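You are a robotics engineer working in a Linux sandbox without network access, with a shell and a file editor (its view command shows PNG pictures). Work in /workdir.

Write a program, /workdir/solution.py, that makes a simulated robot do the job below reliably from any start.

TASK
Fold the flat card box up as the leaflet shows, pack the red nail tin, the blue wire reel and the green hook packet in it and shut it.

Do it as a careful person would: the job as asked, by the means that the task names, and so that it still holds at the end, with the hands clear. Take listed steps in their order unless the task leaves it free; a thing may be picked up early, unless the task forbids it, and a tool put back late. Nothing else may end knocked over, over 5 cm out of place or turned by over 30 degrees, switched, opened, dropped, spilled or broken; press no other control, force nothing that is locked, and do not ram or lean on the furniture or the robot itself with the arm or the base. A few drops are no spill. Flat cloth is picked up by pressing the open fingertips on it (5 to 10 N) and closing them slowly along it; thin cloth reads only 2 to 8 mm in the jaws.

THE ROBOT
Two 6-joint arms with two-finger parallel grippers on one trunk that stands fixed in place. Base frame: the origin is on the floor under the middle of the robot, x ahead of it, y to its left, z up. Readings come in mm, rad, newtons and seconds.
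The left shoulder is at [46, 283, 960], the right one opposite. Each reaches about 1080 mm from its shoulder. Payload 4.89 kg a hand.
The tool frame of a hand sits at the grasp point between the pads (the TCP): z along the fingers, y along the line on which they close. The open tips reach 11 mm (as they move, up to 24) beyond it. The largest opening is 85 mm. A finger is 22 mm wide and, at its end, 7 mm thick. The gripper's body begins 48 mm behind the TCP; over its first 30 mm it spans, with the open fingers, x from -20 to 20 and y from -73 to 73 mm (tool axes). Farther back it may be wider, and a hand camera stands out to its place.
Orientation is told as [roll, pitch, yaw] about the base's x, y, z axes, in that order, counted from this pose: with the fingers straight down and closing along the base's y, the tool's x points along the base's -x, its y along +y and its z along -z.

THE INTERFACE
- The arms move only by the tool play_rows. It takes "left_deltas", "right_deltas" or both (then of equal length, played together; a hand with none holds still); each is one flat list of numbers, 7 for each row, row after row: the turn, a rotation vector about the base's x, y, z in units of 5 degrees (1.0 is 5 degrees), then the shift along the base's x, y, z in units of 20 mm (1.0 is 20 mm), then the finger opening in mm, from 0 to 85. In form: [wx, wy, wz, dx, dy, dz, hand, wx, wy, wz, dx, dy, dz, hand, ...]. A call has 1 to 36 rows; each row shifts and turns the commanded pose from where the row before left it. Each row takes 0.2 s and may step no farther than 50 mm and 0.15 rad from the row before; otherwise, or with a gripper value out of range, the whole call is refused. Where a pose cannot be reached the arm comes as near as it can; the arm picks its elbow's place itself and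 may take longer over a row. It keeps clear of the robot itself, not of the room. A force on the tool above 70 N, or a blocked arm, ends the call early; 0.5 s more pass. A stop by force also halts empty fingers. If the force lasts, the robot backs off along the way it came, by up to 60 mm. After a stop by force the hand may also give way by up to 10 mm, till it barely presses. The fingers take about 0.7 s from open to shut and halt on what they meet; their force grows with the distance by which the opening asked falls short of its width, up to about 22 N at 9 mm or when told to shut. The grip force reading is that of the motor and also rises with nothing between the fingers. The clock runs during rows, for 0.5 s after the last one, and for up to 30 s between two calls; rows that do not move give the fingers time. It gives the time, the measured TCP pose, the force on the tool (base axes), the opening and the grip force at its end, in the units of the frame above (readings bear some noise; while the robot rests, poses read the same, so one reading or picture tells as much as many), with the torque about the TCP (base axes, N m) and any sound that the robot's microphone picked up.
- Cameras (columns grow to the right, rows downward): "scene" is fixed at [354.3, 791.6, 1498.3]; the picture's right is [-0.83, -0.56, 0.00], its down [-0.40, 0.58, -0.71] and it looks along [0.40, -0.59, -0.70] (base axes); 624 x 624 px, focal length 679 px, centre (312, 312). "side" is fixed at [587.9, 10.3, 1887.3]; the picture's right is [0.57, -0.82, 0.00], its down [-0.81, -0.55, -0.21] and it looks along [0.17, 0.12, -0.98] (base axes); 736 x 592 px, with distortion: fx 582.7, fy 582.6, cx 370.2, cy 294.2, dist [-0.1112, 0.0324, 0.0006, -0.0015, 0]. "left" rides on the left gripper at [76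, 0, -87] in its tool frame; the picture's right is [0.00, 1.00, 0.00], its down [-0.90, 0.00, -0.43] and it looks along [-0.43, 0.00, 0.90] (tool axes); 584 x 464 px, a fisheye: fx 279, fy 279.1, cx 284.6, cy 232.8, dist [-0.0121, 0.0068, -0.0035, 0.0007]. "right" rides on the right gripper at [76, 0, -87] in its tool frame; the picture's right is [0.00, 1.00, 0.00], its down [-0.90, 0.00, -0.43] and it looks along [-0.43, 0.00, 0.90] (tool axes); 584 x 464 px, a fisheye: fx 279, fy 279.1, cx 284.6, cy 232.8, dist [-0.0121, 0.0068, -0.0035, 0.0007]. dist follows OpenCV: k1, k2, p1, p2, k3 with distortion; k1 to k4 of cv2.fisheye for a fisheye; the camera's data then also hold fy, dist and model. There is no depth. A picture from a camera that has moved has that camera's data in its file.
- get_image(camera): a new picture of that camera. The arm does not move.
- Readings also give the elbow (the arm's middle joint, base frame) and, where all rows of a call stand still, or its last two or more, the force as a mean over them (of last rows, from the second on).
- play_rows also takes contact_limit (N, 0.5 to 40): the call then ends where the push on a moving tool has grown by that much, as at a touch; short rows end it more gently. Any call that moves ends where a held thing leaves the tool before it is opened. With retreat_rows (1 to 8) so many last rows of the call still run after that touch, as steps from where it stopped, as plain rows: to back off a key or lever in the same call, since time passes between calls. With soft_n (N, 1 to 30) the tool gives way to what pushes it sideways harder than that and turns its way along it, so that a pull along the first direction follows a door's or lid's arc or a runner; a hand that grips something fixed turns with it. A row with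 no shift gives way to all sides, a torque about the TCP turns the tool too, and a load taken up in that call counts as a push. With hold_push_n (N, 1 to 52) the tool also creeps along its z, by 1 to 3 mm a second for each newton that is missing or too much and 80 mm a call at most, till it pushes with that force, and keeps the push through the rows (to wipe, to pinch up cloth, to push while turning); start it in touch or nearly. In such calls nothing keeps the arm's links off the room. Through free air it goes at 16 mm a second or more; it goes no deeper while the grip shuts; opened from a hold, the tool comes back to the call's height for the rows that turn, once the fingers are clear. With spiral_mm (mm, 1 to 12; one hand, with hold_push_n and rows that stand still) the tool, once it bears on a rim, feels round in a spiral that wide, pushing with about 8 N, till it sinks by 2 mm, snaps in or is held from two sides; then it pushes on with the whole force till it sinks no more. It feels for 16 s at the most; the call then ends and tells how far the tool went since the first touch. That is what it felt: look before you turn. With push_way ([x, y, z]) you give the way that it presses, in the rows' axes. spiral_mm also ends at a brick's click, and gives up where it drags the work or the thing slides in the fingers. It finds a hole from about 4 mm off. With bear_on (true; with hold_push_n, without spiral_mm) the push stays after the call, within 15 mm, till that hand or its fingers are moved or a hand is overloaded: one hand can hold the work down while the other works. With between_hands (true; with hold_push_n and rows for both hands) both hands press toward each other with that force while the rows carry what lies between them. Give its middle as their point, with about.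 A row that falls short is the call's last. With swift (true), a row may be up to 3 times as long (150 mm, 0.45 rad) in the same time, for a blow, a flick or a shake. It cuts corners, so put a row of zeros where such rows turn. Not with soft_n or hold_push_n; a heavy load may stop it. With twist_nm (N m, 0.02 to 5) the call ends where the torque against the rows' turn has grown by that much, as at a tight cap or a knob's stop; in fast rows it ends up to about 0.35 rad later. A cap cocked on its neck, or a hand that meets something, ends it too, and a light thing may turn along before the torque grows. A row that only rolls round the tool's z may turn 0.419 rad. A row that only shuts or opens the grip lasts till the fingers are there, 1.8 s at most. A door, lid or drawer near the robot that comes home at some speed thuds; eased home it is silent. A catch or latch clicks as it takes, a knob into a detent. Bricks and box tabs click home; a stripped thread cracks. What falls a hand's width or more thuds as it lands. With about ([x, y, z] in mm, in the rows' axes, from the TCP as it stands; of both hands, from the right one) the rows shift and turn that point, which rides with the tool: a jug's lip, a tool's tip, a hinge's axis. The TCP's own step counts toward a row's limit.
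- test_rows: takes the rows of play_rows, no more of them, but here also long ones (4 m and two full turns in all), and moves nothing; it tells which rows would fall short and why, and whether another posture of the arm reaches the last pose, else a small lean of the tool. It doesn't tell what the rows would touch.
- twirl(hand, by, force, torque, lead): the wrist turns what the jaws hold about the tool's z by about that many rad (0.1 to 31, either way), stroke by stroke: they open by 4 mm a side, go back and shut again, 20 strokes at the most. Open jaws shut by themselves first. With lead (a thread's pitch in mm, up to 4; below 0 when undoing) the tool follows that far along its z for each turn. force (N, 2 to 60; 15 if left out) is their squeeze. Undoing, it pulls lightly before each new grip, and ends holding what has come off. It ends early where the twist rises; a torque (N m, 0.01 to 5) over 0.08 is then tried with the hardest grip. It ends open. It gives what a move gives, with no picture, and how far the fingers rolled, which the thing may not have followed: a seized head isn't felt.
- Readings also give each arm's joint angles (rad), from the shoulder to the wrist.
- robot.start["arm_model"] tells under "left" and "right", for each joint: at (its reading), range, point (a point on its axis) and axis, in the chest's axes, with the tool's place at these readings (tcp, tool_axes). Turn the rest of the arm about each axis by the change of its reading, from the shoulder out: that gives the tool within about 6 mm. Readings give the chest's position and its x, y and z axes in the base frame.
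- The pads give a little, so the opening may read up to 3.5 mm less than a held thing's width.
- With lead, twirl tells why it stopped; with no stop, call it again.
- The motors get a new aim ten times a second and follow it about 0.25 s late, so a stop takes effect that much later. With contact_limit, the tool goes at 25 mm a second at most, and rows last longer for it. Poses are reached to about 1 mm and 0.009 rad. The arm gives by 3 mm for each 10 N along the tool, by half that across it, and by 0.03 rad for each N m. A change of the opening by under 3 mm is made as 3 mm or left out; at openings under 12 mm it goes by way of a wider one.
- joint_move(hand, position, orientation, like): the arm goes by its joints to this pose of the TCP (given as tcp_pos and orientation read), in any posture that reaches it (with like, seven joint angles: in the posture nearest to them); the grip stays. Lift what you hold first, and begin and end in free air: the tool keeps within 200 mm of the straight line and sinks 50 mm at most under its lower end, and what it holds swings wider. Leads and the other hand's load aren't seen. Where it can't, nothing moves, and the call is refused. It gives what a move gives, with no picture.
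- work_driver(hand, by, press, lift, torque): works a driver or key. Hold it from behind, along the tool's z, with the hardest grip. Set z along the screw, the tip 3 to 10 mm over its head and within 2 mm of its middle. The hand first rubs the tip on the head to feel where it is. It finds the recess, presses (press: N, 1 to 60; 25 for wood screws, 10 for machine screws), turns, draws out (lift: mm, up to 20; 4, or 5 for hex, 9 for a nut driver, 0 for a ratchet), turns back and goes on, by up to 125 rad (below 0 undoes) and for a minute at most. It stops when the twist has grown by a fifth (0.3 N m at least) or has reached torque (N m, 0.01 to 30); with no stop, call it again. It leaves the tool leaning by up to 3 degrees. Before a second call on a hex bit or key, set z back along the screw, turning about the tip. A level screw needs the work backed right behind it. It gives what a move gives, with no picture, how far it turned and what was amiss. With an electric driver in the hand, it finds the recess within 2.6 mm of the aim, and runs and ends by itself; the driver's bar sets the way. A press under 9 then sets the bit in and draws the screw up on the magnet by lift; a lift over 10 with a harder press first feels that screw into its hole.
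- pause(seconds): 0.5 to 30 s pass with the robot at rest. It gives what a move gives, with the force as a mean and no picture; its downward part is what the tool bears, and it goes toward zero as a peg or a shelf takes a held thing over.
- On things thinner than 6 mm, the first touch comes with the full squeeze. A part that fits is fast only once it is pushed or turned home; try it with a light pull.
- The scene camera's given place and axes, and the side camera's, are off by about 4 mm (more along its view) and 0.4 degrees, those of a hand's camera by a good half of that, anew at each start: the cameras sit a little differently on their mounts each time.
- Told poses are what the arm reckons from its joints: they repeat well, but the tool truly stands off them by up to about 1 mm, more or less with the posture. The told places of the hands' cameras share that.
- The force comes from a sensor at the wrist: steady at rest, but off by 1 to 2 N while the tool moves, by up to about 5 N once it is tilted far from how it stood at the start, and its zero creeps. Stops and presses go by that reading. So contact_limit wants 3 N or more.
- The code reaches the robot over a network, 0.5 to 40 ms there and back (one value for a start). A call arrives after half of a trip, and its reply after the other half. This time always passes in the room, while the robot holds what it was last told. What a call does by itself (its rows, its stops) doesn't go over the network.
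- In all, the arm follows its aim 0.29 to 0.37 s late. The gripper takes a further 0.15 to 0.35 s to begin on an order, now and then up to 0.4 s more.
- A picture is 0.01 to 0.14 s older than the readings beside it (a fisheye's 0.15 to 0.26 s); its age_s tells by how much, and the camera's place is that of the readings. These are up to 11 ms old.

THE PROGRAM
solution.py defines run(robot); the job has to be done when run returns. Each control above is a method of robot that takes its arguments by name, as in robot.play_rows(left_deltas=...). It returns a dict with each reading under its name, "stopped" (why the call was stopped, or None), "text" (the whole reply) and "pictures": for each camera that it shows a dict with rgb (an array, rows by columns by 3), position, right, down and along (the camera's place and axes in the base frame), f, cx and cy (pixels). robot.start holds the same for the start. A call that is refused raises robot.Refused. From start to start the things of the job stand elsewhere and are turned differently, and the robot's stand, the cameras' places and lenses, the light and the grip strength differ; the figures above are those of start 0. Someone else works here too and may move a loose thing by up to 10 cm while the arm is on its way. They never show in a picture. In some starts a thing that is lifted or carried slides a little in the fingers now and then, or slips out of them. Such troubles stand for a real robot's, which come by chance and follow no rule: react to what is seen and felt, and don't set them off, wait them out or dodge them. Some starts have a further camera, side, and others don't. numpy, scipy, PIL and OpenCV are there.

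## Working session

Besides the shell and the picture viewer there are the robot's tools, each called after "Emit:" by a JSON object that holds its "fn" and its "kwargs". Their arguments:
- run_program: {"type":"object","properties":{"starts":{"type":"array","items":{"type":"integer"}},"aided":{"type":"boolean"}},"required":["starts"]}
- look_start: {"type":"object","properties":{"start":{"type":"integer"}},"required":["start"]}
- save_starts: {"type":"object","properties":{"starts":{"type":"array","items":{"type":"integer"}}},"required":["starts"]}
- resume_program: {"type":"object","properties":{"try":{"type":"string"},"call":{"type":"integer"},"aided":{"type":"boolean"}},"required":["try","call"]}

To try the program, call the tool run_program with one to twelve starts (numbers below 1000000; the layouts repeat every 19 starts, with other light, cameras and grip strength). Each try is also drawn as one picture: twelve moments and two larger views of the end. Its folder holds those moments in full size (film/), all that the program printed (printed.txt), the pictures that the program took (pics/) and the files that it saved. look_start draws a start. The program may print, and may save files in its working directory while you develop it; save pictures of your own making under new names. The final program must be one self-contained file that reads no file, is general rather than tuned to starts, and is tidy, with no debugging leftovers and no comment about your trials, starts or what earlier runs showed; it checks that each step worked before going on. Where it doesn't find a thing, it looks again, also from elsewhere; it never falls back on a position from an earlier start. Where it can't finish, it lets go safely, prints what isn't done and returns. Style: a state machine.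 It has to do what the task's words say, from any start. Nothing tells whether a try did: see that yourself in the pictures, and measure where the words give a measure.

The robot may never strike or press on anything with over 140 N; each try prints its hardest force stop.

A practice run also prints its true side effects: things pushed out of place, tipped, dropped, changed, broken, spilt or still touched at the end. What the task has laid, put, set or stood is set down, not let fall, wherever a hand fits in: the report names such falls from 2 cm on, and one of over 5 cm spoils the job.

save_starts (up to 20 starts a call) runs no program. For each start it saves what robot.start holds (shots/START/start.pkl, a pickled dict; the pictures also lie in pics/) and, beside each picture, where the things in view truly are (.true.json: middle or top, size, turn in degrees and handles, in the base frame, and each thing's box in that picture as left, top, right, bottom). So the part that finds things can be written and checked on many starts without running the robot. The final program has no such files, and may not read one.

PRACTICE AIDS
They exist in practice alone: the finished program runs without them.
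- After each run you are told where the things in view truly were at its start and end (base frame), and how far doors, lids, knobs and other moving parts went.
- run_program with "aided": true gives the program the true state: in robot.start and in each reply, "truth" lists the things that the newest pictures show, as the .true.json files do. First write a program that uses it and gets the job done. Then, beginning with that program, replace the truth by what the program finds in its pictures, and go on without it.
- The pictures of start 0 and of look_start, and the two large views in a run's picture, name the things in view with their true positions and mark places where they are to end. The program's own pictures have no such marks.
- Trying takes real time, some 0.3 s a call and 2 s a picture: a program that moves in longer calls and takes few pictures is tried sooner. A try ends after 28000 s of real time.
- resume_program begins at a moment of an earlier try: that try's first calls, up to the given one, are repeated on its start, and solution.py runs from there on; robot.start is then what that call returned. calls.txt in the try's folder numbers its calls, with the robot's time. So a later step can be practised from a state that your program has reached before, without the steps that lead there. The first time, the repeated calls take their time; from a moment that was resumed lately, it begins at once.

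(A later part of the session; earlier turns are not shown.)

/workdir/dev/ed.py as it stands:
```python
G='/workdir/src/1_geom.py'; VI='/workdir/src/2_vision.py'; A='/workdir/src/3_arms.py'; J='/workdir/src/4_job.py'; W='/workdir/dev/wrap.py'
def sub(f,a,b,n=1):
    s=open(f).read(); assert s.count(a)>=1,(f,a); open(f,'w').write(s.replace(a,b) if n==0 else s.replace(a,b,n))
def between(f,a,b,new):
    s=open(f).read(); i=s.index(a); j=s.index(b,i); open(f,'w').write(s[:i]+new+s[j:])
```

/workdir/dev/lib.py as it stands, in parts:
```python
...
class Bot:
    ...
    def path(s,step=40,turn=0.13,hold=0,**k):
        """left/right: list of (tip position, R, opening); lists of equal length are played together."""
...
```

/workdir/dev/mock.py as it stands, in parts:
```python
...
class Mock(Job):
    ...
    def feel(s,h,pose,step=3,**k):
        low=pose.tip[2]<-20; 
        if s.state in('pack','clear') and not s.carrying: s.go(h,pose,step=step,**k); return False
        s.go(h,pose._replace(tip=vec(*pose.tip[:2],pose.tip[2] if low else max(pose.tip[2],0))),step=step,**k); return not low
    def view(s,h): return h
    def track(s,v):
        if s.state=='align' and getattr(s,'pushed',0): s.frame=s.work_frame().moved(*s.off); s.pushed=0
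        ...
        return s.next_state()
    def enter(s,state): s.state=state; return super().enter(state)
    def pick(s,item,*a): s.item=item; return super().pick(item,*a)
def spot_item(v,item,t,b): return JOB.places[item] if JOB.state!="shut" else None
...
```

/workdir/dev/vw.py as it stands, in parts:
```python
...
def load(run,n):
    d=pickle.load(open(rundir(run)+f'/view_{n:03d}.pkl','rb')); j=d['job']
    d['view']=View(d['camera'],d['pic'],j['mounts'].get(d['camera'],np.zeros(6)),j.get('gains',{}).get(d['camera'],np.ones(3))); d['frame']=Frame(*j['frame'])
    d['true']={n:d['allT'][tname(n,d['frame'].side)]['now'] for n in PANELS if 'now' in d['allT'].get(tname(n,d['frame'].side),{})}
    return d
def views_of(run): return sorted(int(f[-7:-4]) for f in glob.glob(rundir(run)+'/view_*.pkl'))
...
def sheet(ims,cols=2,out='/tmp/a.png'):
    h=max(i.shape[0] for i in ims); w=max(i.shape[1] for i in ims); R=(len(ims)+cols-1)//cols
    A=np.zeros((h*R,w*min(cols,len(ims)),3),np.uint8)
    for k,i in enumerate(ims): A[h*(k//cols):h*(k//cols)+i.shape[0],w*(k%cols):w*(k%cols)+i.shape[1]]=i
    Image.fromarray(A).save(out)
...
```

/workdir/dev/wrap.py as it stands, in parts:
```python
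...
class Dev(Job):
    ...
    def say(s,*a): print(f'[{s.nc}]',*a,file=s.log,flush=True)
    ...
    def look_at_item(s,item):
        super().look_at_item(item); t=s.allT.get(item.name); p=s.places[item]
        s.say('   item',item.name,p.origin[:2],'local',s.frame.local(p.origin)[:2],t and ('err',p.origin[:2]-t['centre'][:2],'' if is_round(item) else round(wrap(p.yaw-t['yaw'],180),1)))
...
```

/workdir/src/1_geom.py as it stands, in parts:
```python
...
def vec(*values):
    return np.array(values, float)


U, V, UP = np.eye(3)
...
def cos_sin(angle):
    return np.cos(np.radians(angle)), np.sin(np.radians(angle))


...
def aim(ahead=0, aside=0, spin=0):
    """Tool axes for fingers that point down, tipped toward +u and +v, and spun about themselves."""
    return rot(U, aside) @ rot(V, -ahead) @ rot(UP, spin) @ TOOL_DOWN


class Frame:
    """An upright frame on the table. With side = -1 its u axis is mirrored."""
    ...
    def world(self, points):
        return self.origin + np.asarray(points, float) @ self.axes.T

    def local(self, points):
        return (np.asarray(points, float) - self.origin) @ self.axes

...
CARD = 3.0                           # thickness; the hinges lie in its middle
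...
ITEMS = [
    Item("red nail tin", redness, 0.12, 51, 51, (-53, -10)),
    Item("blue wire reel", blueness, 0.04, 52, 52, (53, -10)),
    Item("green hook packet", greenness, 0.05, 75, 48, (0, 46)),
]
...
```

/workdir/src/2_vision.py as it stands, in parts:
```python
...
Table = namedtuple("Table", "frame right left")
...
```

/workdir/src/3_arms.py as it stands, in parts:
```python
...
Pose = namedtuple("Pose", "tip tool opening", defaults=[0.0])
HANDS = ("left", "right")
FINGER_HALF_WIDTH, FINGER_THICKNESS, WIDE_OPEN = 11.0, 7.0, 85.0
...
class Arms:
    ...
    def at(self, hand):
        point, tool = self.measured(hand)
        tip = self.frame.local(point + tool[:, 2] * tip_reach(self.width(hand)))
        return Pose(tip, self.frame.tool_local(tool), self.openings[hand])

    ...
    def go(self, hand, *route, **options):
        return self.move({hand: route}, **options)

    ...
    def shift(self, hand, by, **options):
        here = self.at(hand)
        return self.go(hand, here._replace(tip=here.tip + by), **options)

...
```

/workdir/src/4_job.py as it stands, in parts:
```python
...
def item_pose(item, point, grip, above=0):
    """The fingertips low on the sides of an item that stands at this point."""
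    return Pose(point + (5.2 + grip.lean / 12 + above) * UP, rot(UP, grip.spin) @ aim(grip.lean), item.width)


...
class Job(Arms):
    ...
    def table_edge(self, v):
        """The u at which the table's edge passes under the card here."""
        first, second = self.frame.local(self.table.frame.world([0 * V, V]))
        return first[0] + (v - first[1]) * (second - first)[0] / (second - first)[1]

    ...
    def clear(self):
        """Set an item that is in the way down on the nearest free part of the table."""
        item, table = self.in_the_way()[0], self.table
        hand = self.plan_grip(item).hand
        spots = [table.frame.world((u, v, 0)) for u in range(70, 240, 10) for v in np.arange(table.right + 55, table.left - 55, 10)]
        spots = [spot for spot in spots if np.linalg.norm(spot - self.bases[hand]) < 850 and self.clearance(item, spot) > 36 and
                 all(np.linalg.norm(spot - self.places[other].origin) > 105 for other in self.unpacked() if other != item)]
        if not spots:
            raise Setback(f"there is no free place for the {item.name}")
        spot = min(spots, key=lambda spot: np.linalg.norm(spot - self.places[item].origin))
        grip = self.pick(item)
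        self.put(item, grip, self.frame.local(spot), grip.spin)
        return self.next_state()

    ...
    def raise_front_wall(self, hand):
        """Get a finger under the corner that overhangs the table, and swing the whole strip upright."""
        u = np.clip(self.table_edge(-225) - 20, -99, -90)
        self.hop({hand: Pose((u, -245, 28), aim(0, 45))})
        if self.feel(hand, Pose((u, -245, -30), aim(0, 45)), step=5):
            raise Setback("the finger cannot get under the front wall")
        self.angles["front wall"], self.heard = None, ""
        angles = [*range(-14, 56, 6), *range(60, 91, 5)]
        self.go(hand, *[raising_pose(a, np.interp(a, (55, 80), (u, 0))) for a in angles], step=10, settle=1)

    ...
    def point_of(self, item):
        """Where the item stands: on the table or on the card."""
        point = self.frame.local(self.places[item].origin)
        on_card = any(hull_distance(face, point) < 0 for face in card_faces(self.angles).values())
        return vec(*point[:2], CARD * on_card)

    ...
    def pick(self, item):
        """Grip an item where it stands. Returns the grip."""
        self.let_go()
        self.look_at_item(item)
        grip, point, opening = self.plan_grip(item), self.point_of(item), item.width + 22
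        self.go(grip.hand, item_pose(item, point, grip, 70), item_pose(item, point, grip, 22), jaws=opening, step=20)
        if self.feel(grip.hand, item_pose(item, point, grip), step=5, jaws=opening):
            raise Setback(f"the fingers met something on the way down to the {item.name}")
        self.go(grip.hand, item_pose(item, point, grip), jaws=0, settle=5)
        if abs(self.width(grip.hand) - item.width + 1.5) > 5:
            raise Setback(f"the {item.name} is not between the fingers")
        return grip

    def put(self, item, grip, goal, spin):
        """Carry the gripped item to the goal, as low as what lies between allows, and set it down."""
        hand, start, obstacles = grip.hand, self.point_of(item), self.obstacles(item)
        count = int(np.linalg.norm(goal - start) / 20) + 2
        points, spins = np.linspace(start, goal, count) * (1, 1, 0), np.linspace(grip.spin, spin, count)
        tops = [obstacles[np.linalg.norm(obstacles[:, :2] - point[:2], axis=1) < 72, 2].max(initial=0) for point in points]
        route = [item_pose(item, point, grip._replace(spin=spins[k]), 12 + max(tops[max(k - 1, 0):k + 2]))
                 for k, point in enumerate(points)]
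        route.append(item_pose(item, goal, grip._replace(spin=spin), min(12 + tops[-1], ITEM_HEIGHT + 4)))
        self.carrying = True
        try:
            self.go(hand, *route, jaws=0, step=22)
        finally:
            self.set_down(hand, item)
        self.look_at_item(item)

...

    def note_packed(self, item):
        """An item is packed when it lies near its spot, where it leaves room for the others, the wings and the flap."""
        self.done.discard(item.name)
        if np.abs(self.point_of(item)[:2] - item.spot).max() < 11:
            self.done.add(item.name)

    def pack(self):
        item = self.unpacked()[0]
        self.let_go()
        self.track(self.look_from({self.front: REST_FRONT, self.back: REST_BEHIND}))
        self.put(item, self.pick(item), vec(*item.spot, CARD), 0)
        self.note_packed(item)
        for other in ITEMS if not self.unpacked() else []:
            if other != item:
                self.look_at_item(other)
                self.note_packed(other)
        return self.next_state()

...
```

Emit:
{"fn": "resume_program", "kwargs": {"try": "037_start6", "call": 217, "aided": true}}

```text
start 6: the program ran to its end; ended at 582 s after 2 calls; force stops 0; side effects: kit wire is still touched; picture: runs/041_start6/film.png
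truly, at the start (base frame, mm): flat card box middle [833.0, -89.0, 741.0], turned 8.0 degrees; red nail tin middle [749.0, -340.0, 751.0], turned -58.0 degrees; flat card box inside top [833.0, -87.0, 743.0], turned 8.0 degrees; blue wire reel middle [848.0, -366.0, 751.0], turned -165.0 degrees; green hook packet middle [776.0, 469.0, 751.0], turned 116.0 degrees; flat card box left lid wing middle [683.0, 127.0, 741.0], turned to 0.0 degrees (shut 90.0, open 0.0); flat card box lid flap middle [785.0, 247.0, 741.0], turned to 0.0 degrees (shut 90.0, open 0.0); flat card box left front ear middle [723.0, -223.0, 741.0], turned to -0.0 degrees (shut 90.0, open 0.0); flat card box lid middle [800.0, 140.0, 741.0], turned to 0.0 degrees (shut 90.0, open 0.0); flat card box left back ear middle [690.0, 9.0, 741.0], turned to 0.0 degrees (shut 90.0, open 0.0); flat card box left side middle [707.0, -107.0, 741.0], turned to 0.0 degrees (shut 90.0, open 0.0); flat card box back wall middle [817.0, 28.0, 741.0], turned to -0.0 degrees (shut 90.0, open 0.0)
truly, at the end (base frame, mm): flat card box middle [727.0, -35.0, 741.0], turned -1.0 degrees; red nail tin middle [671.0, -46.0, 754.0], turned -57.0 degrees; flat card box inside top [727.0, -33.0, 743.0], turned -1.0 degrees; blue wire reel middle [778.0, -47.0, 780.0], turned -166.0 degrees; green hook packet middle [776.0, 469.0, 751.0], turned 116.0 degrees; flat card box right side middle [828.0, -35.0, 768.0], turned to 89.9 degrees (shut 90.0, open 0.0); flat card box right front ear middle [798.0, -124.0, 768.0], turned to 89.6 degrees (shut 90.0, open 0.0); flat card box wall top middle [726.0, -123.0, 795.0], turned to 85.5 degrees (shut 90.0, open 0.0); flat card box inner wall middle [726.0, -119.0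, 769.0], turned to 93.7 degrees (shut 90.0, open 0.0); flat card box front wall middle [726.0, -126.0, 768.0], turned to 89.5 degrees (shut 90.0, open 0.0); flat card box right back ear middle [799.0, 53.0, 768.0], turned to 90.7 degrees (shut 90.0, open 0.0); flat card box left front ear middle [654.0, -122.0, 768.0], turned to 89.6 degrees (shut 90.0, open 0.0); flat card box back wall middle [728.0, 84.0, 742.0], turned to 0.0 degrees (shut 90.0, open 0.0); flat card box left side middle [625.0, -34.0, 768.0], turned to 90.0 degrees (shut 90.0, open 0.0); flat card box left back ear middle [655.0, 54.0, 768.0], turned to 90.8 degrees (shut 90.0, open 0.0); flat card box lid flap middle [729.0, 291.0, 762.0], turned to 68.5 degrees (shut 90.0, open 0.0)
truly, parts that move: flat card box left lid wing turns from 90 (shut) to 0 (open) degrees: 0 at the start, 0 to 93.4 on the way, 93.4 at the end; flat card box lid flap turns from 90 (shut) to 0 (open) degrees: 0 at the start, 0 to 68.5 on the way, 68.5 at the end; flat card box left front ear turns from 90 (shut) to 0 (open) degrees: -0 at the start, -0 to 89.6 on the way, 89.6 at the end; flat card box lid turns from 90 (shut) to 0 (open) degrees: 0 at the start, 0 to 0 on the way, -0 at the end; flat card box left back ear turns from 90 (shut) to 0 (open) degrees: 0 at the start, 0 to 90.8 on the way, 90.8 at the end; flat card box left side turns from 90 (shut) to 0 (open) degrees: 0 at the start, 0 to 90 on the way, 90 at the end; flat card box back wall turns from 90 (shut) to 0 (open) degrees: -0 at the start, -0 to -0 on the way, 0 at the end; flat card box right front ear turns from 90 (shut) to 0 (open) degrees: 89.6 at the start, 89.6 to 89.6 on the way, 89.6 at the end
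[{'name': 'blue wire reel', 'centre': [778.0, -47.0, 780.0], 'size': [52.0, 52.0, 22.0], 'yaw': -166.0, 'tilt': 0, 'foot_top_z': [769.0, 791.0]}] [775.7, -47.1, 794.8]
```

```bash
cd /workdir; grep -E "survey \[|SETBACK|STATE (front|align|recover)" runs/037_start11/log.txt | cut -c1-110; grep -B2 SETBACK runs/037_start11/log.txt | grep track | cut -c1-100; grep "front_wall" runs/037_start11/moves.txt | grep -E "\-24[0-9]\.|\-25" | cut -c1-130; for s in 6 7 9 10; do grep -E "survey \[" runs/037_start$s/log.txt | cut -c1-100; done
```

```text
[17]    survey [798.5 -45.7 739. ] 11.2 err 1.5 1.4 0.03 table [658.5   0.  739. ] 0.0 (np.float64(-511.485), 
[30] STATE align t 58.0
[38] STATE align t 75.8
[129] STATE front_wall t 331.3
[138] SETBACK the finger cannot get under the front wall
[138] STATE recover t 353.1
[148] STATE front_wall t 369.8
[156] SETBACK the finger cannot get under the front wall
[156] STATE recover t 389.8
[166] STATE front_wall t 406.6
[136]    track [729.  -41.5 739. ] 1.1 q 0.82 err 1.6 1.9 -0.03
[154]    track [729.6 -41.1 739. ] 0.9 q 0.84 err 1.6 2.1 -0.08
[137] t=349.6 front_wall right tip [ -94.8 -244.7   27.7] F [1.7 0.8 1.3] w 0.0 
[138] t=353.1 front_wall right tip [ -94.5 -244.9  -29.1] F [-0.2 -1.3  1.9] w 0.0 : the force on the tool changed by as mu
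[155] t=386.4 front_wall right tip [ -94.9 -245.1   28.4] F [0.7 1.2 0.9] w 0.0 
[156] t=389.8 front_wall right tip [ -94.6 -245.5  -28.1] F [0.8 0.4 0.4] w 0.0 : the force on the tool changed by as mu
[173] t=422.8 front_wall right tip [ -95.5 -244.6   27.8] F [1.4 0.9 0.3] w 0.0 
[174] t=425.8 front_wall right tip [ -94.8 -245.5  -29.8] F [1.2 0.1 1.1] w 0.0 
[17]    survey [833.8 -89.8 739. ] 8.2 err 0.6 -0.7 0.07 table [656.8   0.  739. ] 0.0 (np.float64(-
[17]    survey [832.1 -86.8 739.9] 6.0 err 0.2 0.0 -0.04 table [657.1   0.  739.9] 0.0 (np.float64(-
[17]    survey [774.   40.8 739.5] -6.4 err -0.2 0.5 -0.04 table [607.    0.  739.5] 0.0 (np.float64
[17]    survey [797.5 -43.2 739.6] 18.0 err -1.1 1.1 -0.01 table [605.5   0.  739.6] 0.0 (np.float64grep: warning: stray \ before -
```

```bash
cd /workdir; PYTHONPATH=dev python3 - <<'E'
from ed import *
sub(J,'u = np.clip(self.table_edge(-225) - 20, -99, -90)','u = np.clip(self.table_edge(-225) - 24, -101, -90)')
sub(J,'Pose((u, -245, -30), aim(0, 45))','Pose((u, -245, -23), aim(0, 45))')
sub(J,'angles = [*range(-14, 56, 6), *range(60, 91, 5)]','angles = [-10, *range(-2, 56, 6), *range(60, 91, 5)]')
between(J,'    def put(self, item, grip','    def note_packed','''    def carry(self, item, grip, goal, spin):
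        """Take the item to above the goal, with room under it in case it slides down in the fingers."""
        start, obstacles = self.at(grip.hand).tip, self.obstacles(item)
        count = int(np.linalg.norm((goal - start)[:2]) / 20) + 2
        points, spins = np.linspace(start, goal, count) * (1, 1, 0), np.linspace(grip.spin, spin, count)
        tops = [obstacles[np.linalg.norm(obstacles[:, :2] - point[:2], axis=1) < 75, 2].max(initial=-12) for point in points]
        self.go(grip.hand, *[item_pose(item, point, grip._replace(spin=spins[k]), 30 + max(tops[max(k - 1, 0):k + 2]))
                             for k, point in enumerate(points)], jaws=0, step=22, settle=1)
        return grip._replace(spin=spin)

    def lower(self, hand):
        """Lower a carried item till it touches. False if that is on top of something."""
        here = self.at(hand)
        self.feel(hand, here._replace(tip=here.tip * (1, 1, 0)), step=5, jaws=0)
        return self.at(hand).tip[2] < 42

    def put(self, item, grip, goal, into_box=False):
        """Set the gripped item down at the goal or, if that is not free, back where it was."""
        hand, self.carrying = grip.hand, True
        try:
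            grip = self.carry(item, grip, goal, 0 if into_box else grip.spin)
            if into_box:
                self.track([self.view(each) for each in HANDS])
                grip = self.carry(item, grip, goal, 0)
            if not self.lower(hand):
                self.carry(item, grip, self.point_of(item), grip.spin)
        finally:
            self.release(hand, item)
        self.look_at_item(item)

    def release(self, hand, item):
        """Let go of the item once it stands, unless it has slipped out. One that hangs askew is pressed level first."""
        self.places[item] = Frame(self.frame.world(self.at(hand).tip * (1, 1, 0)))
        if self.carrying and self.at(hand).tip[2] > 42:
            self.lower(hand)
        if self.carrying and self.at(hand).tip[2] > 13:
            self.shift(hand, 0, jaws=0, settle=10, push=-14 * UP)
        self.carrying = False
        self.shift(hand, 0, jaws=item.width + 14, settle=4)
        self.shift(hand, 75 * UP, jaws=item.width + 14, step=15)

''')
sub(J,"self.put(item, self.pick(item), vec(*item.spot, CARD), 0)","self.put(item, self.pick(item), vec(*item.spot, CARD), into_box=True)")
sub(J,'''        grip = self.pick(item)
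        self.put(item, grip, self.frame.local(spot), grip.spin)''','''        self.put(item, self.pick(item), self.frame.local(spot))''')
sub(W,'''    def enter(s,state):''','''    def lower(s,hand):
        s.view(hand); it=min(ITEMS,key=lambda i:np.linalg.norm(s.frame.local(s.allT.get(i.name,{}).get('centre',(0,0,0)))-s.at(hand).tip)); t=s.allT.get(it.name)
        d=t and s.frame.local(t['centre'])-s.at(hand).tip; r=super().lower(hand)
        if t and (abs(d[2]-5.5)>2.5 or t.get('tilt',0)>3 or np.abs(d[:2]).max()>4): s.say('   SLID',it.name,d,'tilt',t.get('tilt'),'touch',s.at(hand).tip[2].round(1))
        return r
    def enter(s,state):''')
E
python3 dev/mock.py g 3 2>&1 | tail -3 | cut -c1-300; cat > /tmp/q.py <<'E'
import sys; sys.path.insert(0,'/workdir/dev')
from vw import *
ims=[]
for n in [x for x in views_of('37_6') if 252<x<266]:
    d=load('37_6',n); t=d['job']['table']; tb=Table(Frame(*t[0]),*t[1:]); v=d['view']
    it=ITEMS[1]; p=spot_item([v],it,tb,d['frame']); print(n,d['job']['places'][it.name][0],p and p.origin); ims.append(np.asarray(v.data['rgb'])[::2,::2])
sheet(ims,4)
E
python3 /tmp/q.py
```

```text
3 GAP {} WALL {} rows 2171
255 [879.9 -18.  739. ] None
258 [879.9 -18.  739. ] None
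261 [879.9 -18.  739. ] None
264 [879.9 -18.  739. ] None
```

View /tmp/a.png

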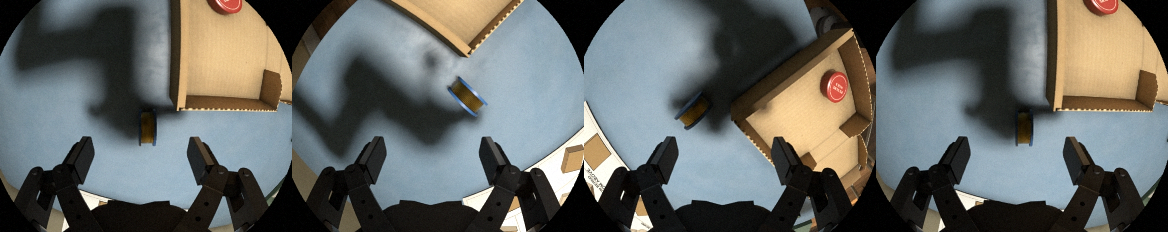

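```bash
cd /workdir; PYTHONPATH=dev python3 - <<'E'
from ed import *
sub(J,"    return Pose(point + (5.2 + grip.lean / 12 + above) * UP, rot","    height = 1.7 + FINGER_HALF_WIDTH * cos_sin(grip.lean)[1] + above\n    return Pose(point + height * UP, rot")
sub(J,"item_pose(item, point, grip, 22), jaws","item_pose(item, point, grip, 25), jaws")
sub(W,"abs(d[2]-5.5)>2.5","abs(d[2]-7.8)>2.5")
E
./D ""
```

```text
(no output)
```

Emit:
{"fn": "run_program", "kwargs": {"starts": [6,12,14,15], "aided": true}}

```text
start 6: the program ran to its end; ended at 783 s after 322 calls; force stops 0; side effects: none; picture: runs/042_start6/film.png
truly, at the start (base frame, mm): flat card box middle [833.0, -89.0, 741.0], turned 8.0 degrees; red nail tin middle [749.0, -340.0, 751.0], turned -58.0 degrees; flat card box inside top [833.0, -87.0, 743.0], turned 8.0 degrees; blue wire reel middle [848.0, -366.0, 751.0], turned -165.0 degrees; green hook packet middle [776.0, 469.0, 751.0], turned 116.0 degrees; flat card box left lid wing middle [683.0, 127.0, 741.0], turned to 0.0 degrees (shut 90.0, open 0.0); flat card box lid flap middle [785.0, 247.0, 741.0], turned to 0.0 degrees (shut 90.0, open 0.0); flat card box left front ear middle [723.0, -223.0, 741.0], turned to -0.0 degrees (shut 90.0, open 0.0); flat card box lid middle [800.0, 140.0, 741.0], turned to 0.0 degrees (shut 90.0, open 0.0); flat card box left back ear middle [690.0, 9.0, 741.0], turned to 0.0 degrees (shut 90.0, open 0.0); flat card box left side middle [707.0, -107.0, 741.0], turned to 0.0 degrees (shut 90.0, open 0.0); flat card box back wall middle [817.0, 28.0, 741.0], turned to -0.0 degrees (shut 90.0, open 0.0)
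truly, at the end (base frame, mm): flat card box middle [774.0, -36.0, 741.0], turned 0.0 degrees; red nail tin middle [720.0, -47.0, 754.0], turned -57.0 degrees; flat card box inside top [774.0, -34.0, 743.0], turned 0.0 degrees; blue wire reel middle [828.0, -45.0, 754.0], turned -162.0 degrees; green hook packet middle [775.0, 10.0, 754.0], turned 180.0 degrees; flat card box wall top middle [774.0, -125.0, 795.0], turned to 85.7 degrees (shut 90.0, open 0.0); flat card box left front ear middle [702.0, -124.0, 768.0], turned to 89.6 degrees (shut 90.0, open 0.0); flat card box front wall middle [774.0, -128.0, 768.0], turned to 89.5 degrees (shut 90.0, open 0.0); flat card box inner wall middle [774.0, -121.0, 769.0], turned to 93.5 degrees (shut 90.0, open 0.0); flat card box lid flap middle [774.0, -116.0, 772.0], turned to 87.2 degrees (shut 90.0, open 0.0); flat card box right front ear middle [846.0, -125.0, 768.0], turned to 89.6 degrees (shut 90.0, open 0.0); flat card box back wall middle [774.0, 57.0, 768.0], turned to 87.7 degrees (shut 90.0, open 0.0); flat card box left back ear middle [702.0, 52.0, 768.0], turned to 89.5 degrees (shut 90.0, open 0.0); flat card box lid middle [774.0, -29.0, 794.0], turned to 92.6 degrees (shut 90.0, open 0.0); flat card box left lid wing middle [679.0, -32.0, 773.0], turned to 95.7 degrees (shut 90.0, open 0.0); flat card box left side middle [672.0, -36.0, 768.0], turned to 90.0 degrees (shut 90.0, open 0.0)
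truly, parts that move: flat card box left lid wing turns from 90 (shut) to 0 (open) degrees: 0 at the start, 0 to 160.4 on the way, 95.7 at the end; flat card box lid flap turns from 90 (shut) to 0 (open) degrees: 0 at the start, 0 to 127.1 on the way, 87.2 at the end; flat card box left front ear turns from 90 (shut) to 0 (open) degrees: -0 at the start, -45.3 to 155.1 on the way, 89.6 at the end; flat card box lid turns from 90 (shut) to 0 (open) degrees: 0 at the start, -0.8 to 92.6 on the way, 92.6 at the end; flat card box left back ear turns from 90 (shut) to 0 (open) degrees: 0 at the start, -45.2 to 155.1 on the way, 89.5 at the end; flat card box left side turns from 90 (shut) to 0 (open) degrees: 0 at the start, 0 to 150.9 on the way, 90 at the end; flat card box back wall turns from 90 (shut) to 0 (open) degrees: -0 at the start, -0.1 to 90.5 on the way, 87.7 at the end; flat card box inner wall turns from 90 (shut) to 0 (open) degrees: -0 at the start, -0 to 108.9 on the way, 93.5 at the end
Setback at pack: the blue wire reel is not between the fingers.
The box is folded, packed and shut.

start 12: the program ran to its end; ended at 780 s after 317 calls; force stops 0; side effects: none; picture: runs/042_start12/film.png
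truly, at the start (base frame, mm): flat card box middle [792.0, -144.0, 741.0], turned 4.0 degrees; red nail tin middle [805.0, -433.0, 751.0], turned -160.0 degrees; flat card box inside top [792.0, -142.0, 743.0], turned 4.0 degrees; blue wire reel middle [933.0, -388.0, 751.0], turned 141.0 degrees; green hook packet middle [853.0, 337.0, 751.0], turned -179.0 degrees; flat card box left lid wing middle [657.0, 82.0, 741.0], turned to 0.0 degrees (shut 90.0, open 0.0); flat card box left front ear middle [673.0, -271.0, 741.0], turned to -0.0 degrees (shut 90.0, open 0.0); flat card box inner wall middle [805.0, -321.0, 741.0], turned to -0.0 degrees (shut 90.0, open 0.0); flat card box lid flap middle [767.0, 195.0, 741.0], turned to 0.0 degrees (shut 90.0, open 0.0); flat card box wall top middle [803.0, -292.0, 741.0], turned to -0.0 degrees (shut 90.0, open 0.0); flat card box lid middle [775.0, 87.0, 741.0], turned to 0.0 degrees (shut 90.0, open 0.0); flat card box front wall middle [801.0, -262.0, 741.0], turned to -0.0 degrees (shut 90.0, open 0.0); flat card box left back ear middle [656.0, -36.0, 741.0], turned to 0.0 degrees (shut 90.0, open 0.0); flat card box back wall middle [783.0, -26.0, 741.0], turned to -0.0 degrees (shut 90.0, open 0.0); flat card box left side middle [664.0, -153.0, 741.0], turned to 0.0 degrees (shut 90.0, open 0.0); flat card box right lid wing middle [892.0, 99.0, 741.0], turned to 0.0 degrees (shut 90.0, open 0.0)
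truly, at the end (base frame, mm): flat card box middle [775.0, -37.0, 741.0], turned 1.0 degrees; red nail tin middle [723.0, -47.0, 754.0], turned -159.0 degrees; flat card box inside top [775.0, -35.0, 743.0], turned 1.0 degrees; blue wire reel middle [830.0, -45.0, 754.0], turned 141.0 degrees; green hook packet middle [775.0, 6.0, 754.0], turned -179.0 degrees; flat card box wall top middle [776.0, -125.0, 795.0], turned to 85.8 degrees (shut 90.0, open 0.0); flat card box left front ear middle [704.0, -126.0, 768.0], turned to 89.6 degrees (shut 90.0, open 0.0); flat card box front wall middle [776.0, -129.0, 768.0], turned to 89.5 degrees (shut 90.0, open 0.0); flat card box inner wall middle [776.0, -122.0, 769.0], turned to 93.4 degrees (shut 90.0, open 0.0); flat card box lid flap middle [776.0, -117.0, 772.0], turned to 87.3 degrees (shut 90.0, open 0.0); flat card box right front ear middle [848.0, -124.0, 768.0], turned to 89.6 degrees (shut 90.0, open 0.0); flat card box back wall middle [774.0, 56.0, 768.0], turned to 87.6 degrees (shut 90.0, open 0.0); flat card box left back ear middle [702.0, 51.0, 768.0], turned to 89.5 degrees (shut 90.0, open 0.0); flat card box lid middle [775.0, -30.0, 794.0], turned to 92.4 degrees (shut 90.0, open 0.0); flat card box left lid wing middle [681.0, -34.0, 774.0], turned to 96.6 degrees (shut 90.0, open 0.0); flat card box left side middle [674.0, -38.0, 768.0], turned to 90.0 degrees (shut 90.0, open 0.0)
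truly, parts that move: flat card box left lid wing turns from 90 (shut) to 0 (open) degrees: 0 at the start, 0 to 162.4 on the way, 96.6 at the end; flat card box left front ear turns from 90 (shut) to 0 (open) degrees: -0 at the start, -41 to 155.2 on the way, 89.6 at the end; flat card box inner wall turns from 90 (shut) to 0 (open) degrees: -0 at the start, -0 to 108.9 on the way, 93.4 at the end; flat card box lid flap turns from 90 (shut) to 0 (open) degrees: 0 at the start, 0 to 125.1 on the way, 87.3 at the end; flat card box wall top turns from 90 (shut) to 0 (open) degrees: -0 at the start, -0 to 97.9 on the way, 85.8 at the end; flat card box lid turns from 90 (shut) to 0 (open) degrees: 0 at the start, -0.7 to 92.4 on the way, 92.4 at the end; flat card box front wall turns from 90 (shut) to 0 (open) degrees: -0 at the start, -0 to 90.5 on the way, 89.5 at the end; flat card box left back ear turns from 90 (shut) to 0 (open) degrees: 0 at the start, -41 to 155.9 on the way, 89.5 at the end
The box is folded, packed and shut.

start 14: the program ran to its end; ended at 860 s after 342 calls; force stops 0; side effects: none; picture: runs/042_start14/film.png
truly, at the start (base frame, mm): flat card box middle [811.0, 25.0, 741.0], turned -11.0 degrees; red nail tin middle [802.0, -264.0, 751.0], turned -95.0 degrees; flat card box inside top [811.0, 26.0, 743.0], turned -11.0 degrees; blue wire reel middle [789.0, -406.0, 751.0], turned 130.0 degrees; green hook packet middle [822.0, 540.0, 751.0], turned 33.0 degrees; flat card box left lid wing middle [738.0, 277.0, 741.0], turned to 0.0 degrees (shut 90.0, open 0.0); flat card box left back ear middle [707.0, 164.0, 741.0], turned to 0.0 degrees (shut 90.0, open 0.0); flat card box lid middle [854.0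, 252.0, 741.0], turned to 0.0 degrees (shut 90.0, open 0.0); flat card box back wall middle [833.0, 141.0, 741.0], turned to -0.0 degrees (shut 90.0, open 0.0); flat card box left side middle [685.0, 48.0, 741.0], turned to 0.0 degrees (shut 90.0, open 0.0); flat card box lid flap middle [873.0, 359.0, 741.0], turned to 0.0 degrees (shut 90.0, open 0.0); flat card box left front ear middle [663.0, -67.0, 741.0], turned to -0.0 degrees (shut 90.0, open 0.0); flat card box right lid wing middle [970.0, 234.0, 741.0], turned to 0.0 degrees (shut 90.0, open 0.0); flat card box inner wall middle [778.0, -150.0, 741.0], turned to -0.0 degrees (shut 90.0, open 0.0); flat card box right back ear middle [958.0, 117.0, 741.0], turned to 0.0 degrees (shut 90.0, open 0.0); flat card box wall top middle [784.0, -121.0, 741.0], turned to -0.0 degrees (shut 90.0, open 0.0)
truly, at the end (base frame, mm): flat card box middle [772.0, -26.0, 741.0], turned 1.0 degrees; red nail tin middle [720.0, -39.0, 754.0], turned -95.0 degrees; flat card box inside top [772.0, -24.0, 743.0], turned 1.0 degrees; blue wire reel middle [825.0, -35.0, 754.0], turned 130.0 degrees; green hook packet middle [769.0, 19.0, 754.0], turned 1.0 degrees; flat card box wall top middle [774.0, -114.0, 795.0], turned to 85.4 degrees (shut 90.0, open 0.0); flat card box left front ear middle [701.0, -116.0, 768.0], turned to 89.6 degrees (shut 90.0, open 0.0); flat card box front wall middle [774.0, -118.0, 768.0], turned to 89.5 degrees (shut 90.0, open 0.0); flat card box inner wall middle [774.0, -110.0, 769.0], turned to 93.8 degrees (shut 90.0, open 0.0); flat card box lid flap middle [774.0, -106.0, 772.0], turned to 87.3 degrees (shut 90.0, open 0.0); flat card box right front ear middle [846.0, -112.0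, 768.0], turned to 89.6 degrees (shut 90.0, open 0.0); flat card box back wall middle [769.0, 67.0, 768.0], turned to 87.6 degrees (shut 90.0, open 0.0); flat card box left back ear middle [697.0, 61.0, 768.0], turned to 89.5 degrees (shut 90.0, open 0.0); flat card box right back ear middle [842.0, 64.0, 768.0], turned to 89.5 degrees (shut 90.0, open 0.0); flat card box lid middle [772.0, -19.0, 794.0], turned to 92.5 degrees (shut 90.0, open 0.0); flat card box left side middle [670.0, -28.0, 768.0], turned to 89.5 degrees (shut 90.0, open 0.0)
truly, parts that move: flat card box left lid wing turns from 90 (shut) to 0 (open) degrees: 0 at the start, 0 to 156.2 on the way, 92.9 at the end; flat card box left back ear turns from 90 (shut) to 0 (open) degrees: 0 at the start, -27.9 to 155.4 on the way, 89.5 at the end; flat card box lid turns from 90 (shut) to 0 (open) degrees: 0 at the start, -0.7 to 92.5 on the way, 92.5 at the end; flat card box back wall turns from 90 (shut) to 0 (open) degrees: -0 at the start, -0.1 to 90.5 on the way, 87.6 at the end; flat card box left side turns from 90 (shut) to 0 (open) degrees: 0 at the start, 0 to 146.4 on the way, 89.5 at the end; flat card box lid flap turns from 90 (shut) to 0 (open) degrees: 0 at the start, 0 to 125.8 on the way, 87.3 at the end; flat card box left front ear turns from 90 (shut) to 0 (open) degrees: -0 at the start, -27.9 to 155.7 on the way, 89.6 at the end; flat card box right lid wing turns from 90 (shut) to 0 (open) degrees: 0 at the start, 0 to 159 on the way, 94.5 at the end
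The box is folded, packed and shut.

start 15: the program ran to its end; ended at 807 s after 350 calls; force stops 0; side effects: none; picture: runs/042_start15/film.png
truly, at the start (base frame, mm): flat card box middle [764.0, -124.0, 741.0], turned 11.0 degrees; red nail tin middle [753.0, -421.0, 751.0], turned -53.0 degrees; flat card box inside top [763.0, -123.0, 743.0], turned 11.0 degrees; blue wire reel middle [880.0, -483.0, 751.0], turned -69.0 degrees; green hook packet middle [716.0, 378.0, 751.0], turned 141.0 degrees; flat card box left lid wing middle [602.0, 83.0, 741.0], turned to 0.0 degrees (shut 90.0, open 0.0); flat card box lid middle [718.0, 103.0, 741.0], turned to 0.0 degrees (shut 90.0, open 0.0); flat card box left back ear middle [615.0, -34.0, 741.0], turned to 0.0 degrees (shut 90.0, open 0.0); flat card box back wall middle [740.0, -8.0, 741.0], turned to -0.0 degrees (shut 90.0, open 0.0); flat card box lid flap middle [697.0, 209.0, 741.0], turned to 0.0 degrees (shut 90.0, open 0.0); flat card box right lid wing middle [833.0, 129.0, 741.0], turned to 0.0 degrees (shut 90.0, open 0.0); flat card box left side middle [638.0, -150.0, 741.0], turned to 0.0 degrees (shut 90.0, open 0.0); flat card box right back ear middle [866.0, 16.0, 741.0], turned to 0.0 degrees (shut 90.0, open 0.0); flat card box left front ear middle [661.0, -265.0, 741.0], turned to -0.0 degrees (shut 90.0, open 0.0); flat card box right side middle [889.0, -99.0, 741.0], turned to 0.0 degrees (shut 90.0, open 0.0); flat card box wall top middle [793.0, -269.0, 741.0], turned to -0.0 degrees (shut 90.0, open 0.0)
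truly, at the end (base frame, mm): flat card box middle [723.0, -35.0, 741.0], turned 0.0 degrees; red nail tin middle [670.0, -47.0, 754.0], turned -58.0 degrees; flat card box inside top [723.0, -33.0, 743.0], turned 0.0 degrees; blue wire reel middle [777.0, -44.0, 754.0], turned -69.0 degrees; green hook packet middle [725.0, 12.0, 754.0], turned -180.0 degrees; flat card box wall top middle [723.0, -124.0, 795.0], turned to 87.6 degrees (shut 90.0, open 0.0); flat card box front wall middle [723.0, -127.0, 768.0], turned to 89.5 degrees (shut 90.0, open 0.0); flat card box inner wall middle [723.0, -120.0, 769.0], turned to 91.6 degrees (shut 90.0, open 0.0); flat card box lid flap middle [723.0, -115.0, 772.0], turned to 87.3 degrees (shut 90.0, open 0.0); flat card box left front ear middle [651.0, -124.0, 768.0], turned to 89.6 degrees (shut 90.0, open 0.0); flat card box right front ear middle [795.0, -123.0, 768.0], turned to 89.6 degrees (shut 90.0, open 0.0); flat card box back wall middle [722.0, 58.0, 768.0], turned to 87.6 degrees (shut 90.0, open 0.0); flat card box left back ear middle [650.0, 53.0, 768.0], turned to 89.5 degrees (shut 90.0, open 0.0); flat card box right back ear middle [795.0, 54.0, 768.0], turned to 89.5 degrees (shut 90.0, open 0.0); flat card box lid middle [723.0, -28.0, 794.0], turned to 92.5 degrees (shut 90.0, open 0.0); flat card box left lid wing middle [628.0, -32.0, 774.0], turned to 95.8 degrees (shut 90.0, open 0.0)
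truly, parts that move: flat card box left lid wing turns from 90 (shut) to 0 (open) degrees: 0 at the start, 0 to 161 on the way, 95.8 at the end; flat card box lid turns from 90 (shut) to 0 (open) degrees: 0 at the start, -0.7 to 92.5 on the way, 92.5 at the end; flat card box left back ear turns from 90 (shut) to 0 (open) degrees: 0 at the start, -37.2 to 155.9 on the way, 89.5 at the end; flat card box back wall turns from 90 (shut) to 0 (open) degrees: -0 at the start, -0.1 to 90.5 on the way, 87.6 at the end; flat card box lid flap turns from 90 (shut) to 0 (open) degrees: 0 at the start, 0 to 124.7 on the way, 87.3 at the end; flat card box right lid wing turns from 90 (shut) to 0 (open) degrees: 0 at the start, 0 to 162.8 on the way, 96.8 at the end; flat card box left side turns from 90 (shut) to 0 (open) degrees: 0 at the start, 0 to 148.9 on the way, 89.9 at the end; flat card box right back ear turns from 90 (shut) to 0 (open) degrees: 0 at the start, -45.1 to 155.2 on the way, 89.5 at the end
Setback at pack: the thing has slipped out of the fingers.
The box is folded, packed and shut.
```

```bash
cd /workdir; ./S 4 | sed -E 's/\|[0-9]* (ears|sides|flaps) [a-z]* [0-9./]* //g; s/(ffe|fbe|nfe|nbe) [-0-9./]* //g; s/table \[.*\]\)\] //' | cut -c1-1100
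```

```text
== 042_start12 |0 survey [ 792.4 -143.5739.7] 4.3 err 0.4 0.4 0.05 |17 clear green -0.5, -0.5, 1.0 green 0.6, -0.2, 0.0 |31 align |40 align |48 align |139 front_wall (152 left) 160:! heard: click, click |205 pack red 0.2, 1.5 red 2.1, 1.1 |226 pack blue 0.6, 0.4 blue -0.1,1.4 |246 pack green 0.2, -0.6, 0.0 green 2. , -1.4, 0.0 red 0.2, -0.2 blue 0.7, 1.5 |272 shut (297 left) lid 90/92.4 |308 stow <314 q0.85 e[-0.1, 7.4, -0.44]> 317:END t 779.5 track max 7.4 qmin 0.68
== 042_start14 |0 survey [809.824.739.7] -10.6 err -1.2 -0.7 0.07 |17 clear red -1.7, -1.1 red -1.9, -0.6 |31 align |40 align |48 align |152 front_wall 172:! heard: click, click |230 pack red -1.8, -0.2 red -0.2, -0.5 |251 pack blue -0.5, -1. blue -0.3, -1.3 |271 pack green -1.5, -0.2, -1.0 green 0.4, -1. , 1.0 red 0.4, -1.2 blue -0.7, -1.5 |297 shut (322 left) lid 90/92.5 |333 stow 342:END t 859.9 track max 2.1 qmin 0.7
== 042_start15 |0 survey [ 763.4 -124.3739.7] 11.4 err -0.5 -0.2 0.00 |26 clear green -0.6, -0.5, 1.0 green -0.6,0.1, 0.0 |40 align |49 align |57 align |148 front_wall (161 left) (163 left) 170:! heard: click, click |215 pack red -0.2,0.2 (226 left) 228:SETBACK the thing has slipped out of the fingers |228 recover |239 pack red 1. , -0.8 red 0.7, -0.4 |259 pack blue -0.9, -1. blue 0.3, -1.1 |279 pack green -1.1, -0. , 0.0 green 0.1, 0.5, 0.0 red 0.8, -0.4 blue 0.4, -0.1 |305 shut (330 left) lid 90/92.5 |341 stow <347 q0.92 e[0.1, 7.0, 0.2]> 350:END t 806.7 track max 7.0 qmin 0.72
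== 042_start6 |0 survey [833.7 -89.9 739.2] 8.2 err 0.5 -0.8 0.01 |17 align |26 align |34 align |125 front_wall (139 left) 146:! heard: click, click |191 pack red 1.4, -0.7 red 3.2, -0.8 |212 pack <215 q0.75 e[0.6, -2.8, -0.04]> blue -0.1, -0.5 221:SETBACK the blue wire reel is not between the fingers |221 recover |231 pack blue -0.7, -1. blue 1.3, -0.7 |251 pack <254 q0.75 e[0.2, -3.2, -0.03]> green 0.1, -0.5, 0.0 266:SLID green hook packet [-1.2  0.4  4.7] tilt 0 touch 9.7 green 1.9, -0.6, -1.0 red 1. , -0.7 blue 1.2, -0.9 |277 shut <280 q0.74 e[-0.2, -2.9, -0.24]> (302 left) lid 90/92.6 |313 stow 322:END t 782.6 track max 3.2 qmin 0.66
```

```bash
cd /workdir; grep -E "measure" runs/042_start14/log.txt | grep -vE "ear: -" | cut -c1-70; grep "survey \[" runs/042_start15/log.txt | sed 's/.*table//' | cut -c1-220;  grep -E "^\[2(2[3-9]|30)\]" runs/042_start15/moves.txt | cut -c1-130; grep "item red" runs/042_start15/log.txt | cut -c1-80
```

```text
[70]    measure far side: 9.0 score 53 true 8.8
[70]    measure far front ear: 0.0 score 19 true 0.0
[70]    measure far back ear: 0.0 score 23 true 0.2
[83]    measure far side: 89.0 score 54 true 86.9
[98]    measure near side: 88.0 score 54 true 87.3
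[115]    measure far front ear: 89.0 score 26 true 90.9
[125]    measure near front ear: 86.0 score 26 true 90.5
[142]    measure far back ear: 87.0 score 26 true 90.7
[152]    measure near back ear: 87.0 score 25 true 91.1
[196]    measure flap: 72.0 score 12 true 68.4
[209]    measure far wing: 8.0 score 56 true 4.6
[222]    measure far wing: 98.0 score 47 true 95.0
[230]    measure near wing: 91.0 score 28 true 93.2
[322]    ! stopped in row 3 (left hand): the held thing left the tool;
[333]    measure lid: 90.0 score 59 true 92.5
 [607.4   0.  739.7] 0.0 (np.float64(-661.605), np.float64(523.605)) [array([ 1.4, -0.1]), array([ 0.5, -2.6]), array([ 8.2, -5.8])]
[223] t=571.6 pack right tip [  79.2 -386.1   33.3] F [0.4 0.3 0.9] w 73.3 
[224] t=573.2 pack right tip [  79.5 -386.3    8.2] F [0.6 0.5 0.8] w 73.3 
[225] t=575.7 pack right tip [  80.3 -386.2    2.9] F [0.2 0.5 1. ] w 50.4 
[226] t=578.7 pack right tip [  11.4 -189.4   51. ] F [0.7 0.3 0.8] w 0.0 : the held thing left the tool; the comm
[227] t=580.4 pack right tip [  10.3 -189.4   53.7] F [0.9 1.  0.2] w 65.5 
[228] t=582.2 pack right tip [  10.2 -189.   132. ] F [0.5 0.5 0. ] w 65.5 
[229] t=583.8 recover left tip [ 41.7 433.3 197.3] F [ 1.  -0.1  0.5] w 84.8 
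[230] t=584.7 recover left tip [ 41.7 433.3 197.2] F [1.3 0.2 1. ] w 84.8 
[222]    item red nail tin [ 752.8 -420.8] local [  79.7 -385.7] ('err', array([
[245]    item red nail tin [ 700.  -235.8] local [  26.8 -201.1] ('err', array([
[259]    item red nail tin [621.7 -46.4] local [-52.2 -11.3] ('err', array([ 0.7
[302]    item red nail tin [621.8 -46.4] local [-51.6 -12.8] ('err', array([ 0.8
```

```bash
cd /workdir; f() { grep -E "^\[($2)\]" runs/$1/moves.txt | cut -d' ' -f1,5- | cut -c1-90; echo; }; f 042_start14 '5[9]|6[0-4]'; f 042_start14 '7[2-7]'; f 042_start14 '19[89]|20[0-3]'; f 042_start14 '21[1-6]'; f 042_start12 '59|6[0-4]'
```

```text
[59] tip [171.1 -39.4   0.6] F [0.5 0.6 0.9] w 0.0 : the force on the tool changed by as m
[60] tip [167.  -39.7   1. ] F [3.4 1.  0.1] w 0.0  the force on the tool changed by as mu
[61] tip [160.8 -40.3  25.7] F [10.7  1.4 -0.1] w 0.0 
[62] tip [111.9 -39.6  22.6] F [1.6 0.9 0.7] w 0.0 
[63] tip [170.6 -39.4   6.3] F [0.2 1.  0.8] w 0.0 
[64] tip [ 78.2 -39.5  22.5] F [0.1 0.9 0.9] w 0.0 

[72] tip [171.4 -40.4   0.9] F [0.6 1.  1.6] w 0.0 : the force on the tool changed by as m
[73] tip [166.  -40.3   0.9] F [1.8 1.2 1. ] w 0.0  the force on the tool changed by as mu
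[74] tip [156.3 -40.   25.1] F [ 6.9  1.8 -1.9] w 0.0 
[75] tip [128.3 -40.   39.2] F [ 4.9 -0.6  1.3] w 0.0 
[76] tip [169.8 -39.6   4.9] F [0.2 1.2 0.9] w 0.0 
[77] tip [ 80.8 -38.8  27.6] F [11.5  1.6  9.3] w 0.0 

[198] tip [157.  252.2   0.7] F [-0.5 -1.   1.4] w 0.0  the force on the tool changed by a
[199] tip [154.  253.4   1.2] F [-0.4 -0.1 -0.1] w 0.0 the force on the tool changed by as
[200] tip [145.2 252.6  20.8] F [ 0.5 -0.4 -0.5] w 0.0 
[201] tip [ 92.4 253.    6.5] F [ 0.6 -0.2  0.9] w 0.0 
[202] tip [157.5 255.5   6.3] F [-1.2 -0.2 -0.3] w 0.0 
[203] tip [ 78.1 255.4  15.1] F [ 0.1 -0.   0.1] w 0.0 

[211] tip [157.3 255.8   0.5] F [-0.2 -0.9  1.5] w 0.0  the force on the tool changed by a
[212] tip [153.9 255.5   0.7] F [-0.6 -0.3  0.8] w 0.0 the force on the tool changed by as
[213] tip [146.7 256.   22. ] F [ 9.9 -0.   0.7] w 0.0 
[214] tip [123.4 256.   34.6] F [ 4.9 -0.1  2.1] w 0.0 
[215] tip [156.1 254.5   4.8] F [-0.8 -0.7  0.8] w 0.0 
[216] tip [ 77.8 254.9  15.3] F [ 2.6 -1.2  2.8] w 0.0 

[59] tip [171.5 -39.9   0.9] F [ 0.3 -0.4  2. ] w 0.0 : the force on the tool changed by a
[60] tip [165.  -39.3   1.1] F [ 1.5 -0.6  1.1] w 0.0  the force on the tool changed by as
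[61] tip [158.8 -39.6  25.9] F [10.2  1.4  0.2] w 0.0 
[62] tip [137.8 -39.4  47.6] F [8.4 0.2 5.6] w 0.0 
[63] tip [167.3 -40.4   1.7] F [ 1.  -0.5  0.5] w 0.0 
[64] tip [ 80.9 -40.4  24.5] F [17.6  1.4 10.4] w 0.0 
```

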